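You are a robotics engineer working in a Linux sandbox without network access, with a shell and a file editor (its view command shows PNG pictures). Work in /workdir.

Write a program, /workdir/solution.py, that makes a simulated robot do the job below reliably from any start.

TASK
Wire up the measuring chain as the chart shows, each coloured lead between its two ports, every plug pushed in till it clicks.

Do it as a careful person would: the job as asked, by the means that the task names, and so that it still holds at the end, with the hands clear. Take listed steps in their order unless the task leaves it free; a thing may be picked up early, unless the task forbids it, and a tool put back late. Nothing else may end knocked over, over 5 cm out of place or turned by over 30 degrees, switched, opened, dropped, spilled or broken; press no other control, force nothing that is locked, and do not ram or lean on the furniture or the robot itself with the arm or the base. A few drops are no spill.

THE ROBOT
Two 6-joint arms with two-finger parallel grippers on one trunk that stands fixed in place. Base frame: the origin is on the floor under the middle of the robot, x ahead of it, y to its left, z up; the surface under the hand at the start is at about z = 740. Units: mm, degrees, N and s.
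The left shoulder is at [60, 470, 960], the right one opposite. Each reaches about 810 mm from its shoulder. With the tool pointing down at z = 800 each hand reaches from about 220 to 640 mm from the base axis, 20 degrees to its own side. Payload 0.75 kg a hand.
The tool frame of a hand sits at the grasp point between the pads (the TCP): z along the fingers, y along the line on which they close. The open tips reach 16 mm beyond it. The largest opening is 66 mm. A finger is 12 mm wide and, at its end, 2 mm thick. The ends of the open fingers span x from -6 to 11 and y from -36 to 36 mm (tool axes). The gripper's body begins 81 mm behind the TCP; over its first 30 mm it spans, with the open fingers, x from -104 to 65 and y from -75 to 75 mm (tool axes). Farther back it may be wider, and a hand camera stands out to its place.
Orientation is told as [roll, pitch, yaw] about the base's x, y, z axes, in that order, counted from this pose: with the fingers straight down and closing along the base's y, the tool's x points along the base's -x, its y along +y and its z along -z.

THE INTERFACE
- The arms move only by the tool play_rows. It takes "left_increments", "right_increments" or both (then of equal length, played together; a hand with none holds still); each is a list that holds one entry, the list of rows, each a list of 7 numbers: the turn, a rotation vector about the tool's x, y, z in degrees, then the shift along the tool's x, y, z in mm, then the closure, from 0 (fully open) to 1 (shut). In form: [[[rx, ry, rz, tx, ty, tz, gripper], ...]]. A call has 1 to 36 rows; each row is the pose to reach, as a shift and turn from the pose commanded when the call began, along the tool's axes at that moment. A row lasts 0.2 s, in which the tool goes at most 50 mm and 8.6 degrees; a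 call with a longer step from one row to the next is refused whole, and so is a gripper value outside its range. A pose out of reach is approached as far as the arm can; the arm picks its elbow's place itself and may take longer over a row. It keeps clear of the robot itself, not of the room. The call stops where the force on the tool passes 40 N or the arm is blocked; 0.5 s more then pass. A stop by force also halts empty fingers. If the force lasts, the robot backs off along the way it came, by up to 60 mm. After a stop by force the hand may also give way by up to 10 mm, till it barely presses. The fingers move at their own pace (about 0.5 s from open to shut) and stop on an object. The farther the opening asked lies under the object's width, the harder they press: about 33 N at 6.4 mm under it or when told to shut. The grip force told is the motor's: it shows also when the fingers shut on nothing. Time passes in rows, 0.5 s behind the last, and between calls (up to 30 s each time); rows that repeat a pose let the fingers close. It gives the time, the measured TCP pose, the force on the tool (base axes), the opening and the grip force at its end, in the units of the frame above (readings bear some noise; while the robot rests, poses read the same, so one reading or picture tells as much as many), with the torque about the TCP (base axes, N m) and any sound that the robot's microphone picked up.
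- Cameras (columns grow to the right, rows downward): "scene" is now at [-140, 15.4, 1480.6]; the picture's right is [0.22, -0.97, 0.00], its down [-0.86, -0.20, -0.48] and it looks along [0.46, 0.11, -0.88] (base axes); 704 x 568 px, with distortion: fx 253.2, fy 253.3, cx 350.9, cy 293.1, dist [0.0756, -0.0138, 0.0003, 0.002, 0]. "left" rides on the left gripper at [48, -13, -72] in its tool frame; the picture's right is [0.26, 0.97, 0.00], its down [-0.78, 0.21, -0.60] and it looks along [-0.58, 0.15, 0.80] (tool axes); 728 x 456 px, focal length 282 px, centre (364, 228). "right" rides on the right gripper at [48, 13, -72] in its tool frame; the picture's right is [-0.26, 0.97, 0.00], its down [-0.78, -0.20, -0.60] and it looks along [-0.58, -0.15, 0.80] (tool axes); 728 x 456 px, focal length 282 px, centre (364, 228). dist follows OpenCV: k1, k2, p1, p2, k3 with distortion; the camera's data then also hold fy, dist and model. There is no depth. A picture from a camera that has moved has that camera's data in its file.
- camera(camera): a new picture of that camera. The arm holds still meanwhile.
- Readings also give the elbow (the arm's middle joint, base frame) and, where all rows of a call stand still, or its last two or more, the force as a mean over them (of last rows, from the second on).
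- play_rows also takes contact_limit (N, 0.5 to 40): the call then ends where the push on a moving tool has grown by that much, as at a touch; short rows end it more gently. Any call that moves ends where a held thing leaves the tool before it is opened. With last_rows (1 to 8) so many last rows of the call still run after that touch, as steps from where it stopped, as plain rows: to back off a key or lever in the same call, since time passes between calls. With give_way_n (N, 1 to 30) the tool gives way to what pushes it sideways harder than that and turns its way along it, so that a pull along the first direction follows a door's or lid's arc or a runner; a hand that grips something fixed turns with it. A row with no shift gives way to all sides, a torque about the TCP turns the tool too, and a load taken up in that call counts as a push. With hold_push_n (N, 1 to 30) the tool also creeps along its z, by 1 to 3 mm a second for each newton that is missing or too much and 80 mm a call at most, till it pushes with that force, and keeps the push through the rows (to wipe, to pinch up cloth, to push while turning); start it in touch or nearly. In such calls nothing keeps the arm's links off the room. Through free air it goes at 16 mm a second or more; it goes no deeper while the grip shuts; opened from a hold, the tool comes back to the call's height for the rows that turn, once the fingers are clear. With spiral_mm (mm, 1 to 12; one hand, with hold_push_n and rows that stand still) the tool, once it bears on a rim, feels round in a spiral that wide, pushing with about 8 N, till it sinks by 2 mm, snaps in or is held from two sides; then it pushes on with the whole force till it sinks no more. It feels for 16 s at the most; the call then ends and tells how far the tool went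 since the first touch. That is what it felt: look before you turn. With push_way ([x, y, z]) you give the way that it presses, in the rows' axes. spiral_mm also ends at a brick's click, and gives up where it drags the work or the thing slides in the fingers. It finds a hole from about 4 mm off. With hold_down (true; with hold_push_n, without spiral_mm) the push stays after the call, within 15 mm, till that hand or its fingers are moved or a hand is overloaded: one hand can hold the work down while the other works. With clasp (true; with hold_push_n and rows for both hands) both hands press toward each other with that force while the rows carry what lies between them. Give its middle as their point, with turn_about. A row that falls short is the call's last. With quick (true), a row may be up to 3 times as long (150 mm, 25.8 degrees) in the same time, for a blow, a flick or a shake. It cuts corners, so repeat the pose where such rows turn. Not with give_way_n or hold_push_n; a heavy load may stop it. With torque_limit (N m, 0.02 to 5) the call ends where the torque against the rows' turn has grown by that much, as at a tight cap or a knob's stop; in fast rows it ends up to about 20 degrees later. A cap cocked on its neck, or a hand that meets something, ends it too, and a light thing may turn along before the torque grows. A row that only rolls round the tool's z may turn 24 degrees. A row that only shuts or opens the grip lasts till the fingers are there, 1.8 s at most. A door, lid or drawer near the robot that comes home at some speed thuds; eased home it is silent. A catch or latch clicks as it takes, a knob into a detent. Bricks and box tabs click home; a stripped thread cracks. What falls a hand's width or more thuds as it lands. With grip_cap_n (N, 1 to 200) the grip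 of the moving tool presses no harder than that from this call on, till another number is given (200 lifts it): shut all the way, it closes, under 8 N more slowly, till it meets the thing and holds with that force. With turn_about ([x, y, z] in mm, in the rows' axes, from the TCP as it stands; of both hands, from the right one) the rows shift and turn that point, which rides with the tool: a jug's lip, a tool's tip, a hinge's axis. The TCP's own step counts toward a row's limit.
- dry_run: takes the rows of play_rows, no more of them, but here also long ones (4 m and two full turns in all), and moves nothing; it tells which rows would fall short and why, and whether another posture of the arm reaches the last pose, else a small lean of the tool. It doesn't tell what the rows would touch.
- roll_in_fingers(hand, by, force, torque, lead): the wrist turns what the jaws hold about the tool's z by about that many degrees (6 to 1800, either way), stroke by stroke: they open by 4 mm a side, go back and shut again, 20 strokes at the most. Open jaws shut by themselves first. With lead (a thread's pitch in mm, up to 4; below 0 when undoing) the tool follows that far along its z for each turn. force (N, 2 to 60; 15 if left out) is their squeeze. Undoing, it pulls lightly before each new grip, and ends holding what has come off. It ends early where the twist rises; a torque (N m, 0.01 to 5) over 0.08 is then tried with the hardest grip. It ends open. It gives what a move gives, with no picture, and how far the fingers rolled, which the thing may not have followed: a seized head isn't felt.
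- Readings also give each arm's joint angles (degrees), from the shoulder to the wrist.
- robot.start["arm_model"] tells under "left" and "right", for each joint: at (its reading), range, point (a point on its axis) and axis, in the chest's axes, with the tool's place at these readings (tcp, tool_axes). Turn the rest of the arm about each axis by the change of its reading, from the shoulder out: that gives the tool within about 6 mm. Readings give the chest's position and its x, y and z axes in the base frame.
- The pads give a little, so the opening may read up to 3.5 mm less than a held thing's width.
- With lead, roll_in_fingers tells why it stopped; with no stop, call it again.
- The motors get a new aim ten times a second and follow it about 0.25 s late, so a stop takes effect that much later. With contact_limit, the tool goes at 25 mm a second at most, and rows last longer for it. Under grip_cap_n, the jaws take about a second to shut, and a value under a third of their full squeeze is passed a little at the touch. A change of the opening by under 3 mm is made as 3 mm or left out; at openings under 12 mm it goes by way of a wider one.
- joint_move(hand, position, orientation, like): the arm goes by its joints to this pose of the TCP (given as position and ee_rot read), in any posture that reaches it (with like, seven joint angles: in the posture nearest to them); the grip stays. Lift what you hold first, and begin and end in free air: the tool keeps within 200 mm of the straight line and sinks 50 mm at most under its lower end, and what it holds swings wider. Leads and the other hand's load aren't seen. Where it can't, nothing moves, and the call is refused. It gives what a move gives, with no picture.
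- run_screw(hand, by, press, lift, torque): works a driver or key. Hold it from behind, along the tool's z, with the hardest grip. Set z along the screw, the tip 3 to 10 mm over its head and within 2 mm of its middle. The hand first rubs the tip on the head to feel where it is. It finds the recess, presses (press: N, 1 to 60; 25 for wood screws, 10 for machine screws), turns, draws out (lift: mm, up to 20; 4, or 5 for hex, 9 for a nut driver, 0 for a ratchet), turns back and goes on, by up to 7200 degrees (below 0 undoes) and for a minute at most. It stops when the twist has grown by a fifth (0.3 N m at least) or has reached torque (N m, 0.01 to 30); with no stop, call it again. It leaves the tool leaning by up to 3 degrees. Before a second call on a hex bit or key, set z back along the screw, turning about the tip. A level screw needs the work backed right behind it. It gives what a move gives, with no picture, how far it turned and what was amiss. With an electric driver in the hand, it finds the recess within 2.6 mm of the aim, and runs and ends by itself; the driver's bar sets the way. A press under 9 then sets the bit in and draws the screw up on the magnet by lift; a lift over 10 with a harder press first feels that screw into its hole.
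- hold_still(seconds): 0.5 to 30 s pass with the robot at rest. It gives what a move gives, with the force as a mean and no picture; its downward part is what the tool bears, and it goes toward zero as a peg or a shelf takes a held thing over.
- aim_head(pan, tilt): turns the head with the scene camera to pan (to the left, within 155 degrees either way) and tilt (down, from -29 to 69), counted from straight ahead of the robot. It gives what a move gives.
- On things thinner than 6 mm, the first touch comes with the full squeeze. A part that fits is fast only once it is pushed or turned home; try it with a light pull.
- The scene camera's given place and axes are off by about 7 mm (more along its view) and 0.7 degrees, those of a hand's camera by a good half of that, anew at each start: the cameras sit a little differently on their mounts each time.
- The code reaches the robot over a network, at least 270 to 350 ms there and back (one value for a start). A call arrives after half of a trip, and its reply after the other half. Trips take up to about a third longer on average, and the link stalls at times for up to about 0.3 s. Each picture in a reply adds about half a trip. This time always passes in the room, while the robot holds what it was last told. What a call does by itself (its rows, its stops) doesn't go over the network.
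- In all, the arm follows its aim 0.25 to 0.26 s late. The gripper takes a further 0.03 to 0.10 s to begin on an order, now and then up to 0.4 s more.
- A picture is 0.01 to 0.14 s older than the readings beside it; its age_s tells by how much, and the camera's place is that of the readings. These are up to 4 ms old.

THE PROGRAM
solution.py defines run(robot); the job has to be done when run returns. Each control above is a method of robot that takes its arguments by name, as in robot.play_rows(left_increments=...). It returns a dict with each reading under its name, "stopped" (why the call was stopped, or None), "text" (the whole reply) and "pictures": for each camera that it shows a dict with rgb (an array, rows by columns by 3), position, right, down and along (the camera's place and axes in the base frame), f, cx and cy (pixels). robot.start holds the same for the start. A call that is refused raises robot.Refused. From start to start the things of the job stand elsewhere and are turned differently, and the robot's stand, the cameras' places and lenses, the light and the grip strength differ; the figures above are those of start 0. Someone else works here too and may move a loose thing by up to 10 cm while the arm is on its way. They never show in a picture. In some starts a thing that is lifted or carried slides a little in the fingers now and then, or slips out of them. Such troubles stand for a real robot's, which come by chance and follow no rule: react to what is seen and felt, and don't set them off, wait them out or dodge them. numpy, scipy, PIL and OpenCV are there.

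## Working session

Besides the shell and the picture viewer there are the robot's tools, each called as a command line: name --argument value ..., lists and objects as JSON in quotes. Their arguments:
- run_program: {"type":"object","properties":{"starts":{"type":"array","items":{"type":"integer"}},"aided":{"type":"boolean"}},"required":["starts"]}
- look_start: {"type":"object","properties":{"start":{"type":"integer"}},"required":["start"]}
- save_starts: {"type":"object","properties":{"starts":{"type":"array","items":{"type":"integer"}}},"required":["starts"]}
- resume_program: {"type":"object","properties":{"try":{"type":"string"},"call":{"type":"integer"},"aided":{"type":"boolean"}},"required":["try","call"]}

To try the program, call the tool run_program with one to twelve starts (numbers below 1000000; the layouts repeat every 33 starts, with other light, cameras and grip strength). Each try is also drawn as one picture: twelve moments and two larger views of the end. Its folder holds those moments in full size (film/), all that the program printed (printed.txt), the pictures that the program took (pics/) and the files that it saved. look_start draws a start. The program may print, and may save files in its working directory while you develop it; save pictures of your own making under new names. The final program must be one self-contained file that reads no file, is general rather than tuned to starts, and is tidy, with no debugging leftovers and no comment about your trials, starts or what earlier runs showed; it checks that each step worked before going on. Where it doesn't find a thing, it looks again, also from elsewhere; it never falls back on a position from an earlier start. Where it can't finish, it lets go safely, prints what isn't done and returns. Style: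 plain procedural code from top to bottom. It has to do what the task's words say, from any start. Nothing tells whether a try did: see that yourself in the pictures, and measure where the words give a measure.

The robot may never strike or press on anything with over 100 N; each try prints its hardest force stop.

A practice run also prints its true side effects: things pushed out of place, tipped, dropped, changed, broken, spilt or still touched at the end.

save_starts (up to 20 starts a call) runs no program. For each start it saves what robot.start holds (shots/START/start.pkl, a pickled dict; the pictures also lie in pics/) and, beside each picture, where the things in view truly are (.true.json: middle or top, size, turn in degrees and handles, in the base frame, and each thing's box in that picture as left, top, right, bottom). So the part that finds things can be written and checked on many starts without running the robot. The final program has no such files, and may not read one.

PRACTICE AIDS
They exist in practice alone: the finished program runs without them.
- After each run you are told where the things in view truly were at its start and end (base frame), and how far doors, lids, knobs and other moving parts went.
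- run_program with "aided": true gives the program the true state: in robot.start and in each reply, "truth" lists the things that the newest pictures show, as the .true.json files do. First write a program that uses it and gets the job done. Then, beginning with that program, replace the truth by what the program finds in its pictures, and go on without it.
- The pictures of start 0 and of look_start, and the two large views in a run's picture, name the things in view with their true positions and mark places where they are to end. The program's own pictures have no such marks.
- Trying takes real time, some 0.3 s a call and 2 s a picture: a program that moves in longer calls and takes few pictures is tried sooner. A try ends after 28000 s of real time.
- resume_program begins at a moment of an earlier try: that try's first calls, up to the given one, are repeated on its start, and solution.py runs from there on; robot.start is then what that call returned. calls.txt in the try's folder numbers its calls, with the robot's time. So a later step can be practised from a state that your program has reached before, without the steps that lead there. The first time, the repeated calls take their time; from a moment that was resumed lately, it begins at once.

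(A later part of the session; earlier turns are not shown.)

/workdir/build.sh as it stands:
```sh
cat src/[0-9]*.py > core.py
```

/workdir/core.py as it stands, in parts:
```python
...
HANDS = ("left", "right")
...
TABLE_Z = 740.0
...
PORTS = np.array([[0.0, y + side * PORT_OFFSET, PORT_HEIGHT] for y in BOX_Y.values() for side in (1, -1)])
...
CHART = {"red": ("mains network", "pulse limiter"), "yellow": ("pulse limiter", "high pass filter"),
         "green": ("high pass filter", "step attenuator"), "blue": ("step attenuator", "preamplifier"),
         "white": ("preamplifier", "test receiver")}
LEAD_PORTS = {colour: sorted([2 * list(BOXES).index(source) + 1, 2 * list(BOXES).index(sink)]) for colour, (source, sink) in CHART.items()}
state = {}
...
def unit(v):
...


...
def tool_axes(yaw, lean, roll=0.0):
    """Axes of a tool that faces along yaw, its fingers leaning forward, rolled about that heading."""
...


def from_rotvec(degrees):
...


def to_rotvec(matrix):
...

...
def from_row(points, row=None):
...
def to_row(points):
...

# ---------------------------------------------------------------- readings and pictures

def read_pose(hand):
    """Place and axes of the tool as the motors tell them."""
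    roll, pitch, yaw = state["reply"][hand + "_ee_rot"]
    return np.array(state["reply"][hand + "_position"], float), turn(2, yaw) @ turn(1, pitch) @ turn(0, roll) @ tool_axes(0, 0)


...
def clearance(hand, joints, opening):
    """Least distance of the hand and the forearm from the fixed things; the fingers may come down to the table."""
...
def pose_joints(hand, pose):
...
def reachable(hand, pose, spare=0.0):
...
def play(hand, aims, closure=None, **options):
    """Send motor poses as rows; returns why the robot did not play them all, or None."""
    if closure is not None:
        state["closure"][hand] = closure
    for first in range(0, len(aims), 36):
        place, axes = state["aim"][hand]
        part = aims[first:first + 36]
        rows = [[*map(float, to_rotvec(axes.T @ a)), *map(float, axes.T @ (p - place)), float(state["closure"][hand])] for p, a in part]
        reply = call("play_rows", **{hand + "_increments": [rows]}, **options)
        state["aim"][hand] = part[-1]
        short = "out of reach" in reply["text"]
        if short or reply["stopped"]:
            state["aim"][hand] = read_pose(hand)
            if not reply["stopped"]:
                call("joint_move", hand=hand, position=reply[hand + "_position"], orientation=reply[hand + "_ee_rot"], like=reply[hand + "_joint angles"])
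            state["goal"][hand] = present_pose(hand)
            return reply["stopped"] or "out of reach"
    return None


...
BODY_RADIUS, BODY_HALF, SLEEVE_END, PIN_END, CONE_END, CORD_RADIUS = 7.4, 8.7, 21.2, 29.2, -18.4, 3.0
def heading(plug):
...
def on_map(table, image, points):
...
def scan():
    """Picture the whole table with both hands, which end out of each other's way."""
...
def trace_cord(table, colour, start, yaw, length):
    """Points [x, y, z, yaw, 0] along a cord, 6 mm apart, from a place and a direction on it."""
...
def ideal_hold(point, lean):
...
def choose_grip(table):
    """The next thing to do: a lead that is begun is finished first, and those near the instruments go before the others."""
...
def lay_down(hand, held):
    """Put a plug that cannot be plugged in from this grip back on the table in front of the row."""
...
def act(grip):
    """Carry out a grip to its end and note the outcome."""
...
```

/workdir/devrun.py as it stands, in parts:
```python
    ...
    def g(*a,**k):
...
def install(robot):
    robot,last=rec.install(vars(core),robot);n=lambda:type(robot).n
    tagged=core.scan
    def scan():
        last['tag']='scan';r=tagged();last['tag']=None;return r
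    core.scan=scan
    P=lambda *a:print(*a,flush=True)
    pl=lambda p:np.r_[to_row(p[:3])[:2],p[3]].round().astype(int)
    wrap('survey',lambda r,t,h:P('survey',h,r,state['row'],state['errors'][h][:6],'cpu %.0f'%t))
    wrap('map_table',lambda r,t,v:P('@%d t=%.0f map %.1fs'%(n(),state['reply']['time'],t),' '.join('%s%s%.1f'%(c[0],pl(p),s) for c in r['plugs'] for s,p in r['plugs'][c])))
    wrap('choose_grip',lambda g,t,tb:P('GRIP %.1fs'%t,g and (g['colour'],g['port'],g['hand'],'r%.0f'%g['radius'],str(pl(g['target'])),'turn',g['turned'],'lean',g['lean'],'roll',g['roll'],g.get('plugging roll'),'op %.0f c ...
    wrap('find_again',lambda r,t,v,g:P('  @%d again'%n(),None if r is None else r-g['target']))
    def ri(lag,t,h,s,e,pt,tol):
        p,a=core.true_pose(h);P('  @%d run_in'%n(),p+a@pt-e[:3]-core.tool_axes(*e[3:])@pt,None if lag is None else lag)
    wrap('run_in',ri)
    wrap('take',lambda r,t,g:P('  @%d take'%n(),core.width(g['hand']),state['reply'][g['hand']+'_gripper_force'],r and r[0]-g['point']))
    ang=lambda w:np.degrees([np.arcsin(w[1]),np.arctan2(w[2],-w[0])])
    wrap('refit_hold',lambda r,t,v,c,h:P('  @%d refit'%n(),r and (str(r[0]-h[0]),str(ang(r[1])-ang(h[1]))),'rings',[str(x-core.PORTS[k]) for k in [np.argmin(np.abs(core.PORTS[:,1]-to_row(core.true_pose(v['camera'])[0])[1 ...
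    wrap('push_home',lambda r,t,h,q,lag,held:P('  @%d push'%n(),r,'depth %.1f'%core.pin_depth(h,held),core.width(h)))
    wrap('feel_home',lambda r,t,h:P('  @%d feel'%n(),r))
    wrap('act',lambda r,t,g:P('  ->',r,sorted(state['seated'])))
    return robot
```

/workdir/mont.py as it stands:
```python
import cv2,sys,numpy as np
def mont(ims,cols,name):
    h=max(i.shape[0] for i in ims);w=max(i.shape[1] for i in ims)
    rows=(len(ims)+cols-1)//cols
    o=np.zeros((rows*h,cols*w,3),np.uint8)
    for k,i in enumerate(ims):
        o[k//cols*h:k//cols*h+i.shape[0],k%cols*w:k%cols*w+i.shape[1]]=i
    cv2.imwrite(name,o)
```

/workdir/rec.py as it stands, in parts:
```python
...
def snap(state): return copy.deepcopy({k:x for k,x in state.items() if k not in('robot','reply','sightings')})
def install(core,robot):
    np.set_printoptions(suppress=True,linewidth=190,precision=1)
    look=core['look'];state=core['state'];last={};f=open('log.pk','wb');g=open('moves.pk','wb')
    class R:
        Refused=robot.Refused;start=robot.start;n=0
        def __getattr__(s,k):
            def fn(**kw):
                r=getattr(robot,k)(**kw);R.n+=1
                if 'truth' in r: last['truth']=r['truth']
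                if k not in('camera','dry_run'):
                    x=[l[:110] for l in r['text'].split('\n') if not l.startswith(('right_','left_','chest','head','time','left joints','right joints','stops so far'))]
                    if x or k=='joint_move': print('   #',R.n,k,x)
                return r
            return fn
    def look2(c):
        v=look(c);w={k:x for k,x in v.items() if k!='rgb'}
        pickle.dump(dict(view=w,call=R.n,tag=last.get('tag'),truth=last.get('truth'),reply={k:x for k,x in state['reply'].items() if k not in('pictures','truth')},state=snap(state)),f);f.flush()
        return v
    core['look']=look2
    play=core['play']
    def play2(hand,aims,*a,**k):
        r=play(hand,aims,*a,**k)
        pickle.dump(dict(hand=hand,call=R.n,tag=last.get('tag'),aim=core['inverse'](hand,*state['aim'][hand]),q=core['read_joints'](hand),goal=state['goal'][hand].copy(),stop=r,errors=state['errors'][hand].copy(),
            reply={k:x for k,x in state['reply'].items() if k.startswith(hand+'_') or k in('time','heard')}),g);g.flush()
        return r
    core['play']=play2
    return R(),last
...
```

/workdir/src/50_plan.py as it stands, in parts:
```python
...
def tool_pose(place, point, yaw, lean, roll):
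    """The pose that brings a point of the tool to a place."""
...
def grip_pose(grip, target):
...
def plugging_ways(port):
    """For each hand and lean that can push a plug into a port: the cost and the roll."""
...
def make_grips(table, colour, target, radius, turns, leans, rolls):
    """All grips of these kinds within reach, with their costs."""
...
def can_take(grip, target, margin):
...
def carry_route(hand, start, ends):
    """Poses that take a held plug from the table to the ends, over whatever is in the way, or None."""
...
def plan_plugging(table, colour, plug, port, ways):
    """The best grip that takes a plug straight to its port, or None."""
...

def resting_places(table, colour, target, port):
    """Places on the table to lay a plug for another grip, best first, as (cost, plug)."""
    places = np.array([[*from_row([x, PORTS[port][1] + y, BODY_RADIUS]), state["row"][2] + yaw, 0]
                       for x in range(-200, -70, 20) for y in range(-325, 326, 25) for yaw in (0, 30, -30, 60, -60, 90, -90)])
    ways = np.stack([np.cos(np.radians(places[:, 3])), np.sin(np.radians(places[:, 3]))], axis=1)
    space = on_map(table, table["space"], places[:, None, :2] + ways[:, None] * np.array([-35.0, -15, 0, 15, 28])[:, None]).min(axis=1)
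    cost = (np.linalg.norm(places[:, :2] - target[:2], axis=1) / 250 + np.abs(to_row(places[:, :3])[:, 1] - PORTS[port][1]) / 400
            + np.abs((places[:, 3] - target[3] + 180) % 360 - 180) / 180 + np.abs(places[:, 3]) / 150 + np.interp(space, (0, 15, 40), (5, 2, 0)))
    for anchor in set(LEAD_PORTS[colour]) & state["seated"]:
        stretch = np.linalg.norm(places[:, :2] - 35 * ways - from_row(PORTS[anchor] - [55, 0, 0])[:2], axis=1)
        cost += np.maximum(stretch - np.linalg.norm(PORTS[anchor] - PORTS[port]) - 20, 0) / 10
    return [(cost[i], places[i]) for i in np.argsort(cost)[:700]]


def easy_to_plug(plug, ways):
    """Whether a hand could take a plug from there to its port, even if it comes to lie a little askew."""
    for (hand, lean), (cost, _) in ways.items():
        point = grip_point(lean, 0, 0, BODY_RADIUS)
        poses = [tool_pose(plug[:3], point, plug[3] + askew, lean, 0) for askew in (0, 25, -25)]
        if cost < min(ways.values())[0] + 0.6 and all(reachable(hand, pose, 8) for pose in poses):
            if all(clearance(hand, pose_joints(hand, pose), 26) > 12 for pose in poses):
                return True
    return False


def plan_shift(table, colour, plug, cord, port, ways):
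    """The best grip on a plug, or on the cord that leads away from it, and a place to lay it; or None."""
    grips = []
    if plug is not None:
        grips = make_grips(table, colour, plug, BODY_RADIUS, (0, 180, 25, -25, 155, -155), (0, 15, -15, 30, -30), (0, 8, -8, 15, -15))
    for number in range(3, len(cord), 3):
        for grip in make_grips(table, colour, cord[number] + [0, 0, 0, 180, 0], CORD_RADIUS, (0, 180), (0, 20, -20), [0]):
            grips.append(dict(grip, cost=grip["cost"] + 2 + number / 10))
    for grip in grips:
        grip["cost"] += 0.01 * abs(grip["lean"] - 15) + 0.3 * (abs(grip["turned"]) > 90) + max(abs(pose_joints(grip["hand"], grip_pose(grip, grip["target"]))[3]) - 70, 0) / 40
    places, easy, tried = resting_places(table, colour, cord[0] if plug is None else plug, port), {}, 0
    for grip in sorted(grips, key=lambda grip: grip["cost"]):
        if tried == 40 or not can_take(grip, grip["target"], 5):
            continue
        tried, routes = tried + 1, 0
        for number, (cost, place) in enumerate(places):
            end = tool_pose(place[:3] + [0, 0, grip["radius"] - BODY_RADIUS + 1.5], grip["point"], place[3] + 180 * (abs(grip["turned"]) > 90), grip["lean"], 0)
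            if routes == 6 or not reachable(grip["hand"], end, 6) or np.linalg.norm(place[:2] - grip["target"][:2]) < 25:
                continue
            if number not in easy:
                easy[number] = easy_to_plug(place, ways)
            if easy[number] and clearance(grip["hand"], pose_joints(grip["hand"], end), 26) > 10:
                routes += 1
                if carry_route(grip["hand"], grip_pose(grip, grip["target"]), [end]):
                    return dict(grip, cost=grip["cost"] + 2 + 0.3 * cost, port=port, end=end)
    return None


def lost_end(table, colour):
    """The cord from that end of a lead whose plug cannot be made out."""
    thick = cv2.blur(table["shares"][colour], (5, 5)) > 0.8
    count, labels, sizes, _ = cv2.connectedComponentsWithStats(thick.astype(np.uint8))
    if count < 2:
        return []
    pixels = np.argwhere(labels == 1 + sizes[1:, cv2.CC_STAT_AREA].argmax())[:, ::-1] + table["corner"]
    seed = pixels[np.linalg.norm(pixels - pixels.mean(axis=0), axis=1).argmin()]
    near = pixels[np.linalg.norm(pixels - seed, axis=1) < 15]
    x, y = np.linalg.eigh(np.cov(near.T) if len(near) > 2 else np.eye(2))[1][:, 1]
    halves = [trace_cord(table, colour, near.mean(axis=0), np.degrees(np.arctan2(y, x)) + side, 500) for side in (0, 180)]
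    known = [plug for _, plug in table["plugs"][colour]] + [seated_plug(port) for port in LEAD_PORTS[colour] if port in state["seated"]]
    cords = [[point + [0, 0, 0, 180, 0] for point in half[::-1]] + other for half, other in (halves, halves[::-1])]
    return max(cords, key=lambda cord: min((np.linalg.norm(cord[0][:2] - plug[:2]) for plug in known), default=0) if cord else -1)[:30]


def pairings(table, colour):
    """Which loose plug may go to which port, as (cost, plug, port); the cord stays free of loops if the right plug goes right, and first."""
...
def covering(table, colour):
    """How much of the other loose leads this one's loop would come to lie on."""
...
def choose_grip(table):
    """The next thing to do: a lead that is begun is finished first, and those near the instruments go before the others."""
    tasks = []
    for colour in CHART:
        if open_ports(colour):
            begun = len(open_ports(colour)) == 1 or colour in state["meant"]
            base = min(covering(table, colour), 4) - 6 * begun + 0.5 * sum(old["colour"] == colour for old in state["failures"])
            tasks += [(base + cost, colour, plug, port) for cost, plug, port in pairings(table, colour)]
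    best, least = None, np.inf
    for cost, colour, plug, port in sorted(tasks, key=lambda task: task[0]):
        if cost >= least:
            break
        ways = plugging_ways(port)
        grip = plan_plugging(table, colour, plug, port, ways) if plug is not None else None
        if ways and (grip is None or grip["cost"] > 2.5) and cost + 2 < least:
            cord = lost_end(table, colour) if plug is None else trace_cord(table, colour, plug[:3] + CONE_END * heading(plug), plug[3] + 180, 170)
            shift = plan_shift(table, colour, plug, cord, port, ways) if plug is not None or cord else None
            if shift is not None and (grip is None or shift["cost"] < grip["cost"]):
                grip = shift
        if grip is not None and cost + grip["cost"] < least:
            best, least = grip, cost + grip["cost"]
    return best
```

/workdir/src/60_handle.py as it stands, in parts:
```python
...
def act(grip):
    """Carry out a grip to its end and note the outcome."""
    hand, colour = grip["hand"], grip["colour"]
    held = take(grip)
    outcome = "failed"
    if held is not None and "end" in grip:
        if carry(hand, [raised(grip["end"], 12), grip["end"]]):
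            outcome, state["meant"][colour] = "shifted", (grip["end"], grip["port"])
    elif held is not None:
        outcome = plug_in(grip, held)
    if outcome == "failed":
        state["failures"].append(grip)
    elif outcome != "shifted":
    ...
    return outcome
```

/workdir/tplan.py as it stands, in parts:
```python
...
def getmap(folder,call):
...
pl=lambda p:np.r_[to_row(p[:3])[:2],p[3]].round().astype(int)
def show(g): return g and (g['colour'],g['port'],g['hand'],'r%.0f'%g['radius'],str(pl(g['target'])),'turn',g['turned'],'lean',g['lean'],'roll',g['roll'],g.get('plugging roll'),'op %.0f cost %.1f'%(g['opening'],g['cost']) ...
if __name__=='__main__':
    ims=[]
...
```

View /workdir/v/a.png

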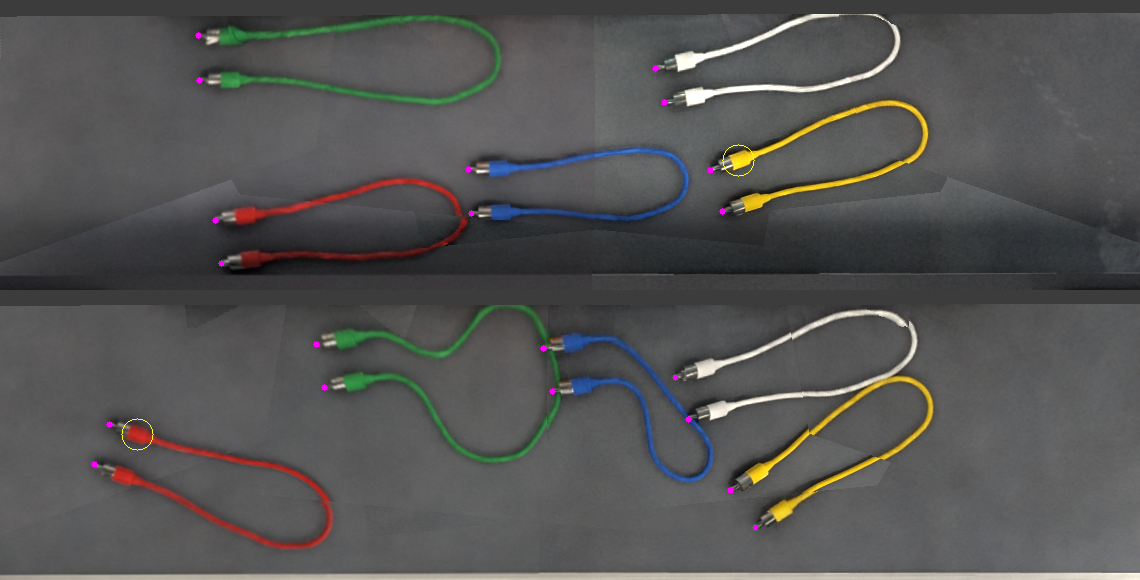

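```bash
cd /workdir; sed -i 's/base = min(covering(table, colour), 4) - 6 \* begun/base = (-6 if begun else 2 * min(covering(table, colour), 4))/' src/50_plan.py; sh build.sh; python3 tplan.py 018_start0:70 018_start10:70; python3 - <<'E'
from tplan import *
tb=getmap('018_start0',70)
for c in CHART:
    p=tb['plugs'][c][0][1];cord=trace_cord(tb,c,p[:3]+CONE_END*heading(p),p[3]+180,700);print(c,len(cord)*6,pl(cord[-1]),round(covering(tb,c),1),pl(lost_end(tb,c)[0]))
    for cost,plug,port in pairings(tb,c):
        t=time.time();w=plugging_ways(port);print('  ',cost,show(plan_plugging(tb,c,plug,port,w)));print('    ',show(plan_shift(tb,c,plug,trace_cord(tb,c,plug[:3]+CONE_END*heading(plug),plug[3]+180,170),port,w)),round(time.time()-t,1))
E
```

```text
018_start0:70 ('white', 10, 'right', 'r7', '[ -54 -115  104]', 'turn', 0, 'lean', 26, 'roll', -7, -24, 'op 22 cost 2.0', False) 0.2
018_start10:70 ('white', 10, 'right', 'r7', '[ -72 -135  107]', 'turn', 0, 'lean', 20, 'roll', -7, -12, 'op 22 cost 1.8', False) 0.3
red 456 [-206  332  423] 3.3 [-255  327  305]
   0.0 ('red', 4, 'left', 'r7', '[-208  325   99]', 'turn', 0, 'lean', 32, 'roll', 13, 0, 'op 22 cost 1.9', False)
     ('red', 4, 'left', 'r7', '[-208  325   99]', 'turn', 0, 'lean', 15, 'roll', 8, None, 'op 22 cost 3.3', '[-140  301   90]') 0.2
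   3.0 None
     None 0.2
yellow 396 [-192 -177   94] 3.1 [-160 -163  305]
   0.0 ('yellow', 5, 'right', 'r7', '[-153 -169  110]', 'turn', 0, 'lean', 32, 'roll', 0, 12, 'op 26 cost 1.0', False)
     ('yellow', 5, 'right', 'r7', '[-153 -169  110]', 'turn', 0, 'lean', 15, 'roll', 0, None, 'op 26 cost 2.5', '[-80  14  30]') 0.2
   3.0 None
     ('yellow', 2, 'right', 'r7', '[-196 -181  108]', 'turn', 0, 'lean', 15, 'roll', 0, None, 'op 26 cost 2.7', '[-80  16  30]') 0.2
green 564 [-30 344 483] 3.7 [-31 344 303]
   0.0 None
     None 0.3
   3.0 ('green', 3, 'left', 'r7', '[-71 340  91]', 'turn', 0, 'lean', 32, 'roll', -7, 12, 'op 22 cost 1.4', False)
     ('green', 3, 'left', 'r7', '[-71 340  91]', 'turn', 0, 'lean', 15, 'roll', -8, None, 'op 22 cost 3.2', '[-120  304   90]') 0.2
blue 396 [-166   79  468] 3.5 [-165   78  291]
   0.0 ('blue', 9, 'right', 'r7', '[-161   71   92]', 'turn', 0, 'lean', 32, 'roll', 0, -12, 'op 26 cost 0.7', False)
     ('blue', 9, 'left', 'r7', '[-161   71   92]', 'turn', 0, 'lean', 15, 'roll', 0, None, 'op 26 cost 2.5', '[-100    9   90]') 0.2
   3.0 ('blue', 6, 'right', 'r7', '[-205   69   92]', 'turn', 0, 'lean', 32, 'roll', 7, 0, 'op 22 cost 1.0', False)
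     ('blue', 6, 'left', 'r7', '[-205   69   92]', 'turn', 0, 'lean', 15, 'roll', 8, None, 'op 22 cost 3.2', '[-100   11   90]') 0.2
white 138 [  -9 -263  272] 2.1 [ -11 -309  599]
   0.0 ('white', 10, 'right', 'r7', '[ -54 -115  104]', 'turn', 0, 'lean', 26, 'roll', -7, -24, 'op 22 cost 2.0', False)
     ('white', 10, 'right', 'r7', '[ -54 -115  104]', 'turn', 0, 'lean', 15, 'roll', 0, None, 'op 26 cost 2.7', '[-100 -419   90]') 0.2
   3.0 ('white', 7, 'right', 'r7', '[ -90 -124  102]', 'turn', 0, 'lean', 20, 'roll', 0, 0, 'op 26 cost 0.6', False)
     ('white', 7, 'right', 'r7', '[ -90 -124  102]', 'turn', 0, 'lean', 15, 'roll', 0, None, 'op 26 cost 2.4', '[-100  -26   90]') 0.2
```

```bash
cd /workdir; python3 - <<'E'
s=open('src/50_plan.py').read()
a=s.index("def resting_places(");b=s.index("def easy_to_plug(")
s=s[:a]+'''def resting_places(table, plug, port):
    """Places [x, y, z, yaw, 0] on the table where a plug could lie for another grip, and their costs."""
    places = np.array([[*from_row([x, y, BODY_RADIUS]), state["row"][2] + yaw, 0]
                       for x in range(-200, -70, 20) for y in range(-425, 426, 25) for yaw in range(-120, 121, 20)])
    ways = np.stack([np.cos(np.radians(places[:, 3])), np.sin(np.radians(places[:, 3]))], axis=1)
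    space = on_map(table, table["space"], places[:, None, :2] + ways[:, None] * np.array([-35.0, -15, 0, 15, 28])[:, None]).min(axis=1)
    distance = np.linalg.norm(places[:, :2] - plug[:2], axis=1)
    cost = (distance / 250 + 9 * (distance < 30) + np.abs(to_row(places[:, :3])[:, 1] - PORTS[port][1]) / 400 + np.interp(space, (0, 15, 40), (5, 2, 0))
            + np.abs((places[:, 3] - plug[3] + 180) % 360 - 180) / 250 + np.abs(places[:, 3]) / 150 + np.maximum(290 - places[:, 0], 0) / 20)
    return places, ways, cost


'''+s[b:]
a=s.index("def plan_shift(");b=s.index("def lost_end(")
s=s[:a]+'''def shifting_grips(table, colour, plug, cord):
    """Grips on a plug and on the cord that leads away from it, best first; trail is the length from the grip to the plug."""
    grips = []
    if plug is not None:
        grips = make_grips(table, colour, plug, BODY_RADIUS, (0, 180, 25, -25, 155, -155), (0, 15, -15, 30, -30), (0, 8, -8, 15, -15))
    for number in range(2, len(cord), 3):
        for grip in make_grips(table, colour, cord[number] + [0, 0, 0, 180, 0], CORD_RADIUS, (0, 180, 40, -40, 140, -140), (0, 20, -20, 40, -40), [0]):
            grips.append(dict(grip, cost=grip["cost"] + 2 + number / 12, trail=6 * number + 24))
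    for grip in grips:
        twist = abs(pose_joints(grip["hand"], grip_pose(grip, grip["target"]))[3])
        grip["cost"] += 2 + 0.01 * abs(grip["lean"] - 15) + 0.3 * (abs(grip["turned"]) > 90) + max(twist - 70, 0) / 40
    return sorted(grips, key=lambda grip: grip["cost"])


def plan_shift(table, colour, plug, cord, port, plugging):
    """The best way to lay or drag a plug to where it can be taken better, or None."""
    origin = cord[0] + [0, 0, 0, 180, 0] if plug is None else plug
    places, ways, costs = resting_places(table, origin, port)
    dragged = 1 - np.sum(unit(origin[:2] - places[:, :2]) * ways, axis=1)
    easy, best, tried = {}, None, 0
    for grip in shifting_grips(table, colour, plug, cord):
        if tried == 30 or (best is not None and grip["cost"] + 0.3 > best["cost"]):
            break
        if not can_take(grip, grip["target"], 5):
            continue
        tried += 1
        hand, trail = grip["hand"], grip.get("trail", 0)
        spots = np.column_stack([places[:, :2] - trail * ways, 0 * costs + TABLE_Z + grip["radius"] + 1.5])
        cost = costs + dragged * max(trail - 45, 0) / 8 + 20 * (np.abs(to_row(spots)[:, 0] + 145) > 95)
        for anchor in set(LEAD_PORTS[colour]) & state["seated"]:
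            stretch = np.linalg.norm(spots[:, :2] - 30 * ways - from_row(PORTS[anchor] - [55, 0, 0])[:2], axis=1)
            cost = cost + np.maximum(stretch + max(trail, 60) - np.linalg.norm(PORTS[anchor] - PORTS[port]) - 90, 0) / 10
        order = np.argsort(cost)[:min(900, np.sum(cost < 12))]
        routes = 0
        for number, strict in [(number, True) for number in order] + [(number, False) for number in order if trail]:
            total = grip["cost"] + 0.3 * cost[number] + 2 * (not strict)
            if routes == 6 or (best is not None and total > best["cost"]):
                continue
            yaw = places[number, 3] + (grip["turned"] if trail > 45 else 180 * (abs(grip["turned"]) > 90))
            end = tool_pose(spots[number], grip["point"], yaw, grip["lean"], 0)
            if not reachable(hand, end, 6):
                continue
            if strict and number not in easy:
                easy[number] = easy_to_plug(places[number], plugging)
            if (not strict or easy[number]) and clearance(hand, pose_joints(hand, end), 26) > 10:
                routes += 1
                if carry_route(hand, grip_pose(grip, grip["target"]), [end]):
                    best = dict(grip, cost=total, port=port, end=end, place=places[number])
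    return best


'''+s[b:]
s=s.replace("plug[3] + 180, 170)","plug[3] + 180, 270)").replace("if cord else -1)[:30]","if cord else -1)[:45]")
open('src/50_plan.py','w').write(s)
s=open('src/60_handle.py').read()
s=s.replace('(grip["end"], grip["port"])','(grip["place"], grip["port"])')
open('src/60_handle.py','w').write(s)
for f in('tplan.py','devrun.py'):
    s=open(f).read().replace("'end' in g and str(pl(g['end']))","'end' in g and (g.get('trail'),str(pl(g['place'])))");open(f,'w').write(s)
E
sh build.sh; cat > t12.py <<'E'
from tplan import *
tb=getmap('018_start0',70)
for c in CHART:
    for cost,plug,port in pairings(tb,c):
        t=time.time();w=plugging_ways(port);print('    ',show(plan_shift(tb,c,plug,trace_cord(tb,c,plug[:3]+CONE_END*heading(plug),plug[3]+180,270),port,w)),round(time.time()-t,1))
E
python3 t12.py
```

```text
     ('red', 4, 'left', 'r7', '[-208  325   99]', 'turn', 0, 'lean', 15, 'roll', 8, None, 'op 22 cost 3.3', (None, '[-140  325   60]')) 0.3
     ('red', 1, 'left', 'r3', '[-221  110  503]', 'turn', 0, 'lean', 20, 'roll', 0, None, 'op 17 cost 7.7', (216, '[-160  425 -120]')) 0.4
     ('yellow', 5, 'right', 'r7', '[-153 -169  110]', 'turn', 0, 'lean', 15, 'roll', 0, None, 'op 26 cost 2.4', (None, '[-80  25   0]')) 0.3
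     ('yellow', 2, 'right', 'r7', '[-196 -181  108]', 'turn', 0, 'lean', 15, 'roll', 0, None, 'op 26 cost 2.6', (None, '[-80  25   0]')) 0.3
     ('green', 8, 'left', 'r3', '[-50  73 366]', 'turn', 0, 'lean', 0, 'roll', 0, None, 'op 17 cost 11.5', (288, '[-120  200   80]')) 1.0
     ('green', 3, 'left', 'r7', '[-71 340  91]', 'turn', 0, 'lean', 15, 'roll', -8, None, 'op 22 cost 3.2', (None, '[-120  275   80]')) 0.3
     ('blue', 9, 'right', 'r7', '[-161   71   92]', 'turn', 0, 'lean', 15, 'roll', 0, None, 'op 26 cost 2.5', (None, '[-100    0  100]')) 0.3
     ('blue', 6, 'right', 'r7', '[-205   69   92]', 'turn', 0, 'lean', 15, 'roll', 8, None, 'op 22 cost 3.2', (None, '[-80  25   0]')) 0.3
     ('white', 10, 'right', 'r7', '[ -54 -115  104]', 'turn', 0, 'lean', 15, 'roll', 0, None, 'op 26 cost 2.6', (None, '[-100    0  100]')) 0.2
     ('white', 7, 'right', 'r7', '[ -90 -124  102]', 'turn', 0, 'lean', 15, 'roll', 0, None, 'op 26 cost 2.4', (None, '[-100  -25  100]')) 0.3
```

```bash
cd /workdir; sed -i 's/20 \* (np.abs(to_row(spots)\[:, 0\] + 145) > 95)/20 * np.any(np.abs(to_row(spots)[:, :2] + [145, 0]) > [95, 450], axis=1)/' src/50_plan.py; sh build.sh; grep -c "145, 0" core.py
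```

```text
1
```

run_program --starts '[0,10]' --aided true

```text
start 0: the program crashed; ended at 167 s after 70 calls; force stops 0; side effects: none; picture: runs/019_start0/film.png
truly, at the start (base frame, mm): red coaxial lead middle [231.0, 223.0, 743.0]; red coaxial plug middle [236.0, 349.0, 747.0], turned 98.0 degrees; yellow coaxial lead middle [303.0, -257.0, 743.0]; yellow coaxial plug middle [247.0, -156.0, 747.0], turned 48.0 degrees; yellow coaxial plug middle [290.0, -144.0, 747.0], turned -174.0 degrees; green coaxial lead middle [397.0, 210.0, 743.0]; green coaxial plug middle [374.0, 365.0, 747.0], turned 169.0 degrees; green coaxial plug middle [418.0, 367.0, 747.0], turned 83.0 degrees; blue coaxial lead middle [267.0, -16.0, 743.0]; blue coaxial plug middle [240.0, 95.0, 747.0], turned 129.0 degrees; blue coaxial plug middle [284.0, 97.0, 747.0], turned 152.0 degrees; white coaxial lead middle [399.0, -216.0, 743.0]; white coaxial plug middle [354.0, -99.0, 747.0], turned 160.0 degrees; white coaxial plug middle [390.0, -90.0, 747.0], turned 35.0 degrees; wiring chart middle [685.0, 26.0, 898.0], turned -84.0 degrees
truly, at the end (base frame, mm): red coaxial lead middle [231.0, 223.0, 743.0]; red coaxial plug middle [236.0, 349.0, 747.0], turned 98.0 degrees; yellow coaxial lead middle [303.0, -257.0, 743.0]; yellow coaxial plug middle [247.0, -156.0, 747.0], turned 48.0 degrees; yellow coaxial plug middle [290.0, -144.0, 747.0], turned -174.0 degrees; green coaxial lead middle [397.0, 210.0, 743.0]; green coaxial plug middle [374.0, 365.0, 747.0], turned 169.0 degrees; green coaxial plug middle [418.0, 367.0, 747.0], turned 83.0 degrees; blue coaxial lead middle [267.0, -16.0, 743.0]; blue coaxial plug middle [240.0,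 95.0, 747.0], turned 129.0 degrees; blue coaxial plug middle [284.0, 97.0, 747.0], turned 152.0 degrees; white coaxial lead middle [399.0, -216.0, 743.0]; white coaxial plug middle [354.0, -99.0, 747.0], turned 160.0 degrees; white coaxial plug middle [390.0, -90.0, 747.0], turned 35.0 degrees
survey left True [442.5  25.2   0.6] [-0.9  0.6  0.2  4.3  0.9  2.3] cpu 4
survey right True [439.2  20.3   0.2] [ 0.9 -0.1 -0.1 -2.9  1.4  0.5] cpu 7
@70 t=166 map 2.3s r[-251  319  100]1.8 r[-207  324   99]1.8 y[-153 -168  110]1.9 y[-195 -181  108]1.9 g[-71 340  91]1.9 g[-28 342  89]1.7 b[-205   69   91]1.9 b[-161   71   92]1.9 w[ -89 -124  101]1.8 w[ -54 -115  104]1.8
GRIP 0.1s ('white', 10, 'right', 'r7', '[ -54 -115  104]', 'turn', 0, 'lean', 26, 'roll', -7, -24, 'op 22 cost 2.0', False)
Traceback (most recent call last):
  File "solution.py", line 4, in run
    core.run(devrun.install(robot))
    ~~~~~~~~^^^^^^^^^^^^^^^^^^^^^^^
  File "/workdir/core.py", line 1337, in run
    wire_up()
    ~~~~~~~^^
  File "/workdir/core.py", line 1332, in wire_up
    act(grip)
    ~~~^^^^^^
  File "/workdir/devrun.py", line 7, in g
    t=time.process_time();r=f(*a,**k);after(r,time.process_time()-t,*a,**k);return r
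                            ~^^^^^^^^
  File "/workdir/core.py", line 1301, in act
    held = take(grip)
  File "/workdir/devrun.py", line 7, in g
    t=time.process_time();r=f(*a,**k);after(r,time.process_time()-t,*a,**k);return r
                            ~^^^^^^^^
  File "/workdir/core.py", line 1181, in take
    height = next(h for h in (120, 90, 65, 45) if h == 45 or is_clear(hand, [raised(pose, h)], FULL_OPENING / 2, 8))
  File "/workdir/core.py", line 1181, in <genexpr>
    height = next(h for h in (120, 90, 65, 45) if h == 45 or is_clear(hand, [raised(pose, h)], FULL_OPENING / 2, 8))
                                                             ~~~~~~~~^^^^^^^^^^^^^^^^^^^^^^^^^^^^^^^^^^^^^^^^^^^^^^
  File "/workdir/core.py", line 380, in is_clear
    if np.any(path < JOINT_LOW) or np.any(path > JOINT_HIGH) or np.abs(np.diff(path, axis=0)).max() > 30:
                                                                ~~~~~~~~~~~~~~~~~~~~~~~~~~~~~~~~~^^
ValueError: zero-size array to reduction operation maximum which has no identity

start 10: the program crashed; ended at 159 s after 70 calls; force stops 0; side effects: none; picture: runs/019_start10/film.png
truly, at the start (base frame, mm): red coaxial lead middle [348.0, 297.0, 743.0]; red coaxial plug middle [369.0, 422.0, 747.0], turned 10.0 degrees; red coaxial plug middle [410.0, 407.0, 747.0], turned 48.0 degrees; yellow coaxial lead middle [408.0, -319.0, 743.0]; yellow coaxial plug middle [328.0, -237.0, 747.0], turned 64.0 degrees; yellow coaxial plug middle [364.0, -213.0, 747.0], turned -166.0 degrees; green coaxial lead middle [466.0, 64.0, 743.0]; green coaxial plug middle [460.0, 191.0, 747.0], turned -176.0 degrees; green coaxial plug middle [503.0, 200.0, 747.0], turned 63.0 degrees; blue coaxial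 lead middle [433.0, -117.0, 743.0]; blue coaxial plug middle [455.0, -36.0, 748.0], turned 160.0 degrees; blue coaxial plug middle [499.0, -27.0, 748.0], turned 110.0 degrees; white coaxial lead middle [486.0, -285.0, 743.0]; white coaxial plug middle [430.0, -172.0, 748.0], turned 176.0 degrees; white coaxial plug middle [472.0, -159.0, 747.0], turned 42.0 degrees
truly, at the end (base frame, mm): red coaxial lead middle [348.0, 297.0, 743.0]; red coaxial plug middle [369.0, 422.0, 747.0], turned 10.0 degrees; red coaxial plug middle [410.0, 407.0, 747.0], turned 48.0 degrees; yellow coaxial lead middle [408.0, -319.0, 743.0]; yellow coaxial plug middle [328.0, -237.0, 747.0], turned 64.0 degrees; yellow coaxial plug middle [364.0, -213.0, 747.0], turned -166.0 degrees; green coaxial lead middle [466.0, 64.0, 743.0]; green coaxial plug middle [460.0, 191.0, 747.0], turned -176.0 degrees; green coaxial plug middle [503.0, 200.0, 747.0], turned 63.0 degrees; blue coaxial lead middle [433.0, -117.0, 743.0]; blue coaxial plug middle [455.0, -36.0, 748.0], turned 160.0 degrees; blue coaxial plug middle [499.0, -27.0, 748.0], turned 110.0 degrees; white coaxial lead middle [486.0, -285.0, 743.0]; white coaxial plug middle [430.0, -172.0, 748.0], turned 176.0 degrees; white coaxial plug middle [472.0, -159.0, 747.0], turned 42.0 degrees
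survey left True [555.  -23.8   0.8] [ 1.2 -0.  -0.  -1.3 -0.5  3.9] cpu 3
survey right True [548.2 -29.9   0.1] [ 0.1 -0.1 -0.3 -0.3 -0.4 -1.1] cpu 7
@70 t=158 map 2.2s r[-136  432   71]1.9 r[-177  447   70]1.8 y[-176 -186  123]1.9 y[-214 -212  122]1.9 g[-84 215 101]1.8 g[-41 224 100]1.8 b[-88 -12 100]1.9 b[-45  -4 100]1.9 w[-114 -148  107]1.8 w[ -72 -135  107]1.7
GRIP 0.3s ('white', 10, 'right', 'r7', '[ -72 -135  107]', 'turn', 0, 'lean', 20, 'roll', -7, -12, 'op 22 cost 1.8', False)
Traceback (most recent call last):
  File "solution.py", line 4, in run
    core.run(devrun.install(robot))
    ~~~~~~~~^^^^^^^^^^^^^^^^^^^^^^^
  File "/workdir/core.py", line 1337, in run
    wire_up()
    ~~~~~~~^^
  File "/workdir/core.py", line 1332, in wire_up
    act(grip)
    ~~~^^^^^^
  File "/workdir/devrun.py", line 7, in g
    t=time.process_time();r=f(*a,**k);after(r,time.process_time()-t,*a,**k);return r
                            ~^^^^^^^^
  File "/workdir/core.py", line 1301, in act
    held = take(grip)
  File "/workdir/devrun.py", line 7, in g
    t=time.process_time();r=f(*a,**k);after(r,time.process_time()-t,*a,**k);return r
                            ~^^^^^^^^
  File "/workdir/core.py", line 1181, in take
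    height = next(h for h in (120, 90, 65, 45) if h == 45 or is_clear(hand, [raised(pose, h)], FULL_OPENING / 2, 8))
  File "/workdir/core.py", line 1181, in <genexpr>
    height = next(h for h in (120, 90, 65, 45) if h == 45 or is_clear(hand, [raised(pose, h)], FULL_OPENING / 2, 8))
                                                             ~~~~~~~~^^^^^^^^^^^^^^^^^^^^^^^^^^^^^^^^^^^^^^^^^^^^^^
  File "/workdir/core.py", line 380, in is_clear
    if np.any(path < JOINT_LOW) or np.any(path > JOINT_HIGH) or np.abs(np.diff(path, axis=0)).max() > 30:
                                                                ~~~~~~~~~~~~~~~~~~~~~~~~~~~~~~~~~^^
ValueError: zero-size array to reduction operation maximum which has no identity
```

```bash
cd /workdir; sed -i 's/np.abs(np.diff(path, axis=0)).max() > 30:/np.any(np.abs(np.diff(path, axis=0)) > 30):/' src/20_motion.py; sh build.sh; cat > mock.py <<'E'
import core,devrun,os,sys
from tplan import *
class Mock:
    class Refused(Exception):pass
    def __init__(s,pic,p_click=1.):
        s.pose={h:state['aim'][h] for h in HANDS};s.w={h:66. for h in HANDS};s.t=0;s.pic=pic;s.held=13.5;s.p=p_click;s.start=s.reply()
    def reply(s,**k):
        r=dict(time=s.t,text='',stopped=None,pictures={},**k)
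        for h in HANDS:
            p,a=s.pose[h];r[h+'_position']=p.tolist();r[h+'_ee_rot']=Rotation.from_matrix(a@tool_axes(0,0)).as_euler('xyz',degrees=True).tolist();r[h+'_width']=s.w[h];r[h+'_gripper_force']=0;r[h+'_force']=[0,0,0]
        return r
    def play_rows(s,**k):
        h=[h for h in HANDS if h+'_increments' in k][0];R=np.array(k[h+'_increments'][0]);assert len(R)<=36
        last=np.zeros(7)
        for r in R:
            assert np.linalg.norm(r[3:6]-last[3:6])<50 and np.linalg.norm(to_rotvec(from_rotvec(last[:3]).T@from_rotvec(r[:3])))<8.6 and 0<=r[6]<=1;last=r
        p,a=s.pose[h];s.pose[h]=(p+a@r[3:6],a@from_rotvec(r[:3]));s.t+=.2*len(R)+.8;s.w[h]=max(66*(1-r[6]),s.held)
        return s.reply(**({'heard':'snap'} if to_row(s.pose[h][0])[0]>-10 and np.random.rand()<s.p else {}))
    def camera(s,camera):
        r=s.reply();r['pictures']={camera:dict(rgb=s.pic['rgb'],f=282,cx=364,cy=228)};return r
if __name__=='__main__':
    tb=getmap('018_start0',70);os.makedirs('/tmp/m',exist_ok=True);os.chdir('/tmp/m')
    fa,rh=core.find_again,core.refit_hold
    core.find_again=lambda v,g:(fa(v,g),g['target'])[1];core.refit_hold=lambda v,c,h:(rh(v,c,h),h)[1]
    m=Mock(tb['views'][0]);state['robot']=devrun.install(m)
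    c='blue';plug=tb['plugs'][c][0][1];w=plugging_ways(9);cord=trace_cord(tb,c,plug[:3]+CONE_END*heading(plug),plug[3]+180,270)
    for g,m.held,m.p in((choose_grip(tb),13.5,1),(plan_plugging(tb,c,plug,9,w),13.5,0),(plan_shift(tb,c,plug,cord,9,w),13.5,0),(plan_shift(tb,c,None,cord,9,w),5,0),(plan_shift(tb,c,None,cord,9,w),0,0)):
        print(show(g));core.act(g);core.scan();print(m.t)
    lay_down('right',ideal_hold(g['point'],20))
E
python3 mock.py 2>&1 | cut -c1-170 | tail -50
```

```text
  -> shifted []
   # 75 play_rows ['']
   # 77 play_rows ['']
   # 79 play_rows ['']
   # 81 play_rows ['']
   # 83 play_rows ['']
   # 85 play_rows ['']
166.39999999999998
('blue', 9, 'right', 'r3', '[-203   33  452]', 'turn', 40, 'lean', 20, 'roll', 0, None, 'op 31 cost 6.0', (36, '[-100    0  100]'))
   # 87 play_rows ['']
   # 88 play_rows ['']
  @89 again [0. 0. 0. 0. 0.]
   # 90 play_rows ['']
   # 91 play_rows ['']
  @91 run_in [ 0.1 -1.3 -1.7] [-0.  0.  0. -0. -0.  0.]
   # 92 play_rows ['']
   # 93 play_rows ['']
  @93 take 5 0 [-0.5 -0.  -0.4]
   # 94 play_rows ['']
   # 95 play_rows ['']
   # 96 play_rows ['']
  -> shifted []
   # 97 play_rows ['']
   # 99 play_rows ['']
   # 101 play_rows ['']
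   # 103 play_rows ['']
   # 105 play_rows ['']
   # 107 play_rows ['']
209.99999999999991
('blue', 9, 'right', 'r3', '[-203   33  452]', 'turn', 40, 'lean', 20, 'roll', 0, None, 'op 31 cost 6.0', (36, '[-100    0  100]'))
   # 109 play_rows ['']
   # 110 play_rows ['']
  @111 again [0. 0. 0. 0. 0.]
   # 112 play_rows ['']
   # 113 play_rows ['']
  @113 run_in [ 0.1 -1.3 -1.7] [-0.  0.  0. -0. -0.  0.]
   # 114 play_rows ['']
   # 115 play_rows ['']
  @115 take 0.0 0 None
   # 116 play_rows ['']
   # 117 play_rows ['']
  -> failed []
   # 118 play_rows ['']
   # 120 play_rows ['']
   # 122 play_rows ['']
   # 124 play_rows ['']
   # 126 play_rows ['']
   # 128 play_rows ['']
250.19999999999987
   # 130 play_rows ['']
```

```bash
cd /workdir; python3 - <<'E'
s=open('devrun.py').read()
s=s.replace("    P=lambda *a:print(*a,flush=True)\n","    P=rec.P\n")
open('devrun.py','w').write(s)
s=open('rec.py').read()
s=s.replace("def install(core,robot):","def P(*a):\n    with open('trace.txt','a') as f: print(*a,file=f)\ndef install(core,robot):").replace("if x or k=='joint_move': print(","if (x and x not in([''],['heard: snap'])) or k=='joint_move': P(")
open('rec.py','w').write(s)
E
```

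```text
(no output)
```

run_program --starts '[0,10]' --aided true

```text
start 0: the program ran to its end; ended at 1763 s after 735 calls; force stops 1, the hardest at 40 N; side effects: none; picture: runs/020_start0/film.png
truly, at the start (base frame, mm): red coaxial lead middle [231.0, 223.0, 743.0]; red coaxial plug middle [236.0, 349.0, 747.0], turned 98.0 degrees; yellow coaxial lead middle [303.0, -257.0, 743.0]; yellow coaxial plug middle [247.0, -156.0, 747.0], turned 48.0 degrees; yellow coaxial plug middle [290.0, -144.0, 747.0], turned -174.0 degrees; green coaxial lead middle [397.0, 210.0, 743.0]; green coaxial plug middle [374.0, 365.0, 747.0], turned 169.0 degrees; green coaxial plug middle [418.0, 367.0, 747.0], turned 83.0 degrees; blue coaxial lead middle [267.0, -16.0, 743.0]; blue coaxial plug middle [240.0, 95.0, 747.0], turned 129.0 degrees; blue coaxial plug middle [284.0, 97.0, 747.0], turned 152.0 degrees; white coaxial lead middle [399.0, -216.0, 743.0]; white coaxial plug middle [354.0, -99.0, 747.0], turned 160.0 degrees; white coaxial plug middle [390.0, -90.0, 747.0], turned 35.0 degrees; wiring chart middle [685.0, 26.0, 898.0], turned -84.0 degrees
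truly, at the end (base frame, mm): red coaxial lead middle [316.0, 231.0, 763.0]; red coaxial plug middle [430.0, 339.0, 783.0], turned 95.0 degrees; red coaxial plug middle [429.0, 121.0, 782.0], turned -91.0 degrees; yellow coaxial lead middle [358.0, 115.0, 766.0]; yellow coaxial plug middle [429.0, 260.0, 781.0], turned -39.0 degrees; yellow coaxial plug middle [429.0, 58.0, 782.0], turned 99.0 degrees; green coaxial lead middle [384.0, 8.0, 773.0]; green coaxial plug middle [428.0, 197.0, 782.0], turned 92.0 degrees; green coaxial plug middle [429.0, -157.0, 782.0], turned 111.0 degrees; blue coaxial lead middle [347.0, -87.0, 768.0]; blue coaxial plug middle [429.0, -21.0, 782.0], turned -49.0 degrees; blue coaxial plug middle [429.0, -220.0, 782.0], turned -90.0 degrees; white coaxial lead middle [326.0, -191.0, 779.0]; white coaxial plug middle [429.0, -81.0, 783.0], turned -88.0 degrees; white coaxial plug middle [430.0, -298.0, 782.0], turned -91.0 degrees

start 10: the program ran to its end; ended at 1970 s after 918 calls; force stops 5, the hardest at 40 N; side effects: none; picture: runs/020_start10/film.png
truly, at the start (base frame, mm): red coaxial lead middle [348.0, 297.0, 743.0]; red coaxial plug middle [369.0, 422.0, 747.0], turned 10.0 degrees; red coaxial plug middle [410.0, 407.0, 747.0], turned 48.0 degrees; yellow coaxial lead middle [408.0, -319.0, 743.0]; yellow coaxial plug middle [328.0, -237.0, 747.0], turned 64.0 degrees; yellow coaxial plug middle [364.0, -213.0, 747.0], turned -166.0 degrees; green coaxial lead middle [466.0, 64.0, 743.0]; green coaxial plug middle [460.0, 191.0, 747.0], turned -176.0 degrees; green coaxial plug middle [503.0, 200.0, 747.0], turned 63.0 degrees; blue coaxial lead middle [433.0, -117.0, 743.0];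 blue coaxial plug middle [455.0, -36.0, 748.0], turned 160.0 degrees; blue coaxial plug middle [499.0, -27.0, 748.0], turned 110.0 degrees; white coaxial lead middle [486.0, -285.0, 743.0]; white coaxial plug middle [430.0, -172.0, 748.0], turned 176.0 degrees; white coaxial plug middle [472.0, -159.0, 747.0], turned 42.0 degrees
truly, at the end (base frame, mm): red coaxial lead middle [415.0, 181.0, 760.0]; red coaxial plug middle [528.0, 288.0, 782.0], turned 76.0 degrees; red coaxial plug middle [529.0, 72.0, 781.0], turned -62.0 degrees; yellow coaxial lead middle [448.0, 68.0, 772.0]; yellow coaxial plug middle [528.0, 210.0, 782.0], turned -90.0 degrees; yellow coaxial plug middle [529.0, 8.0, 782.0], turned -93.0 degrees; green coaxial lead middle [420.0, -2.0, 760.0]; green coaxial plug middle [530.0, 149.0, 782.0], turned -87.0 degrees; green coaxial plug middle [529.0, -208.0, 782.0], turned 86.0 degrees; blue coaxial lead middle [434.0, -153.0, 759.0]; blue coaxial plug middle [529.0, -70.0, 781.0], turned 49.0 degrees; blue coaxial plug middle [529.0, -271.0, 781.0], turned 67.0 degrees; white coaxial lead middle [419.0, -221.0, 764.0]; white coaxial plug middle [529.0, -131.0, 783.0], turned 92.0 degrees; white coaxial plug middle [528.0, -348.0, 781.0], turned -50.0 degrees
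```

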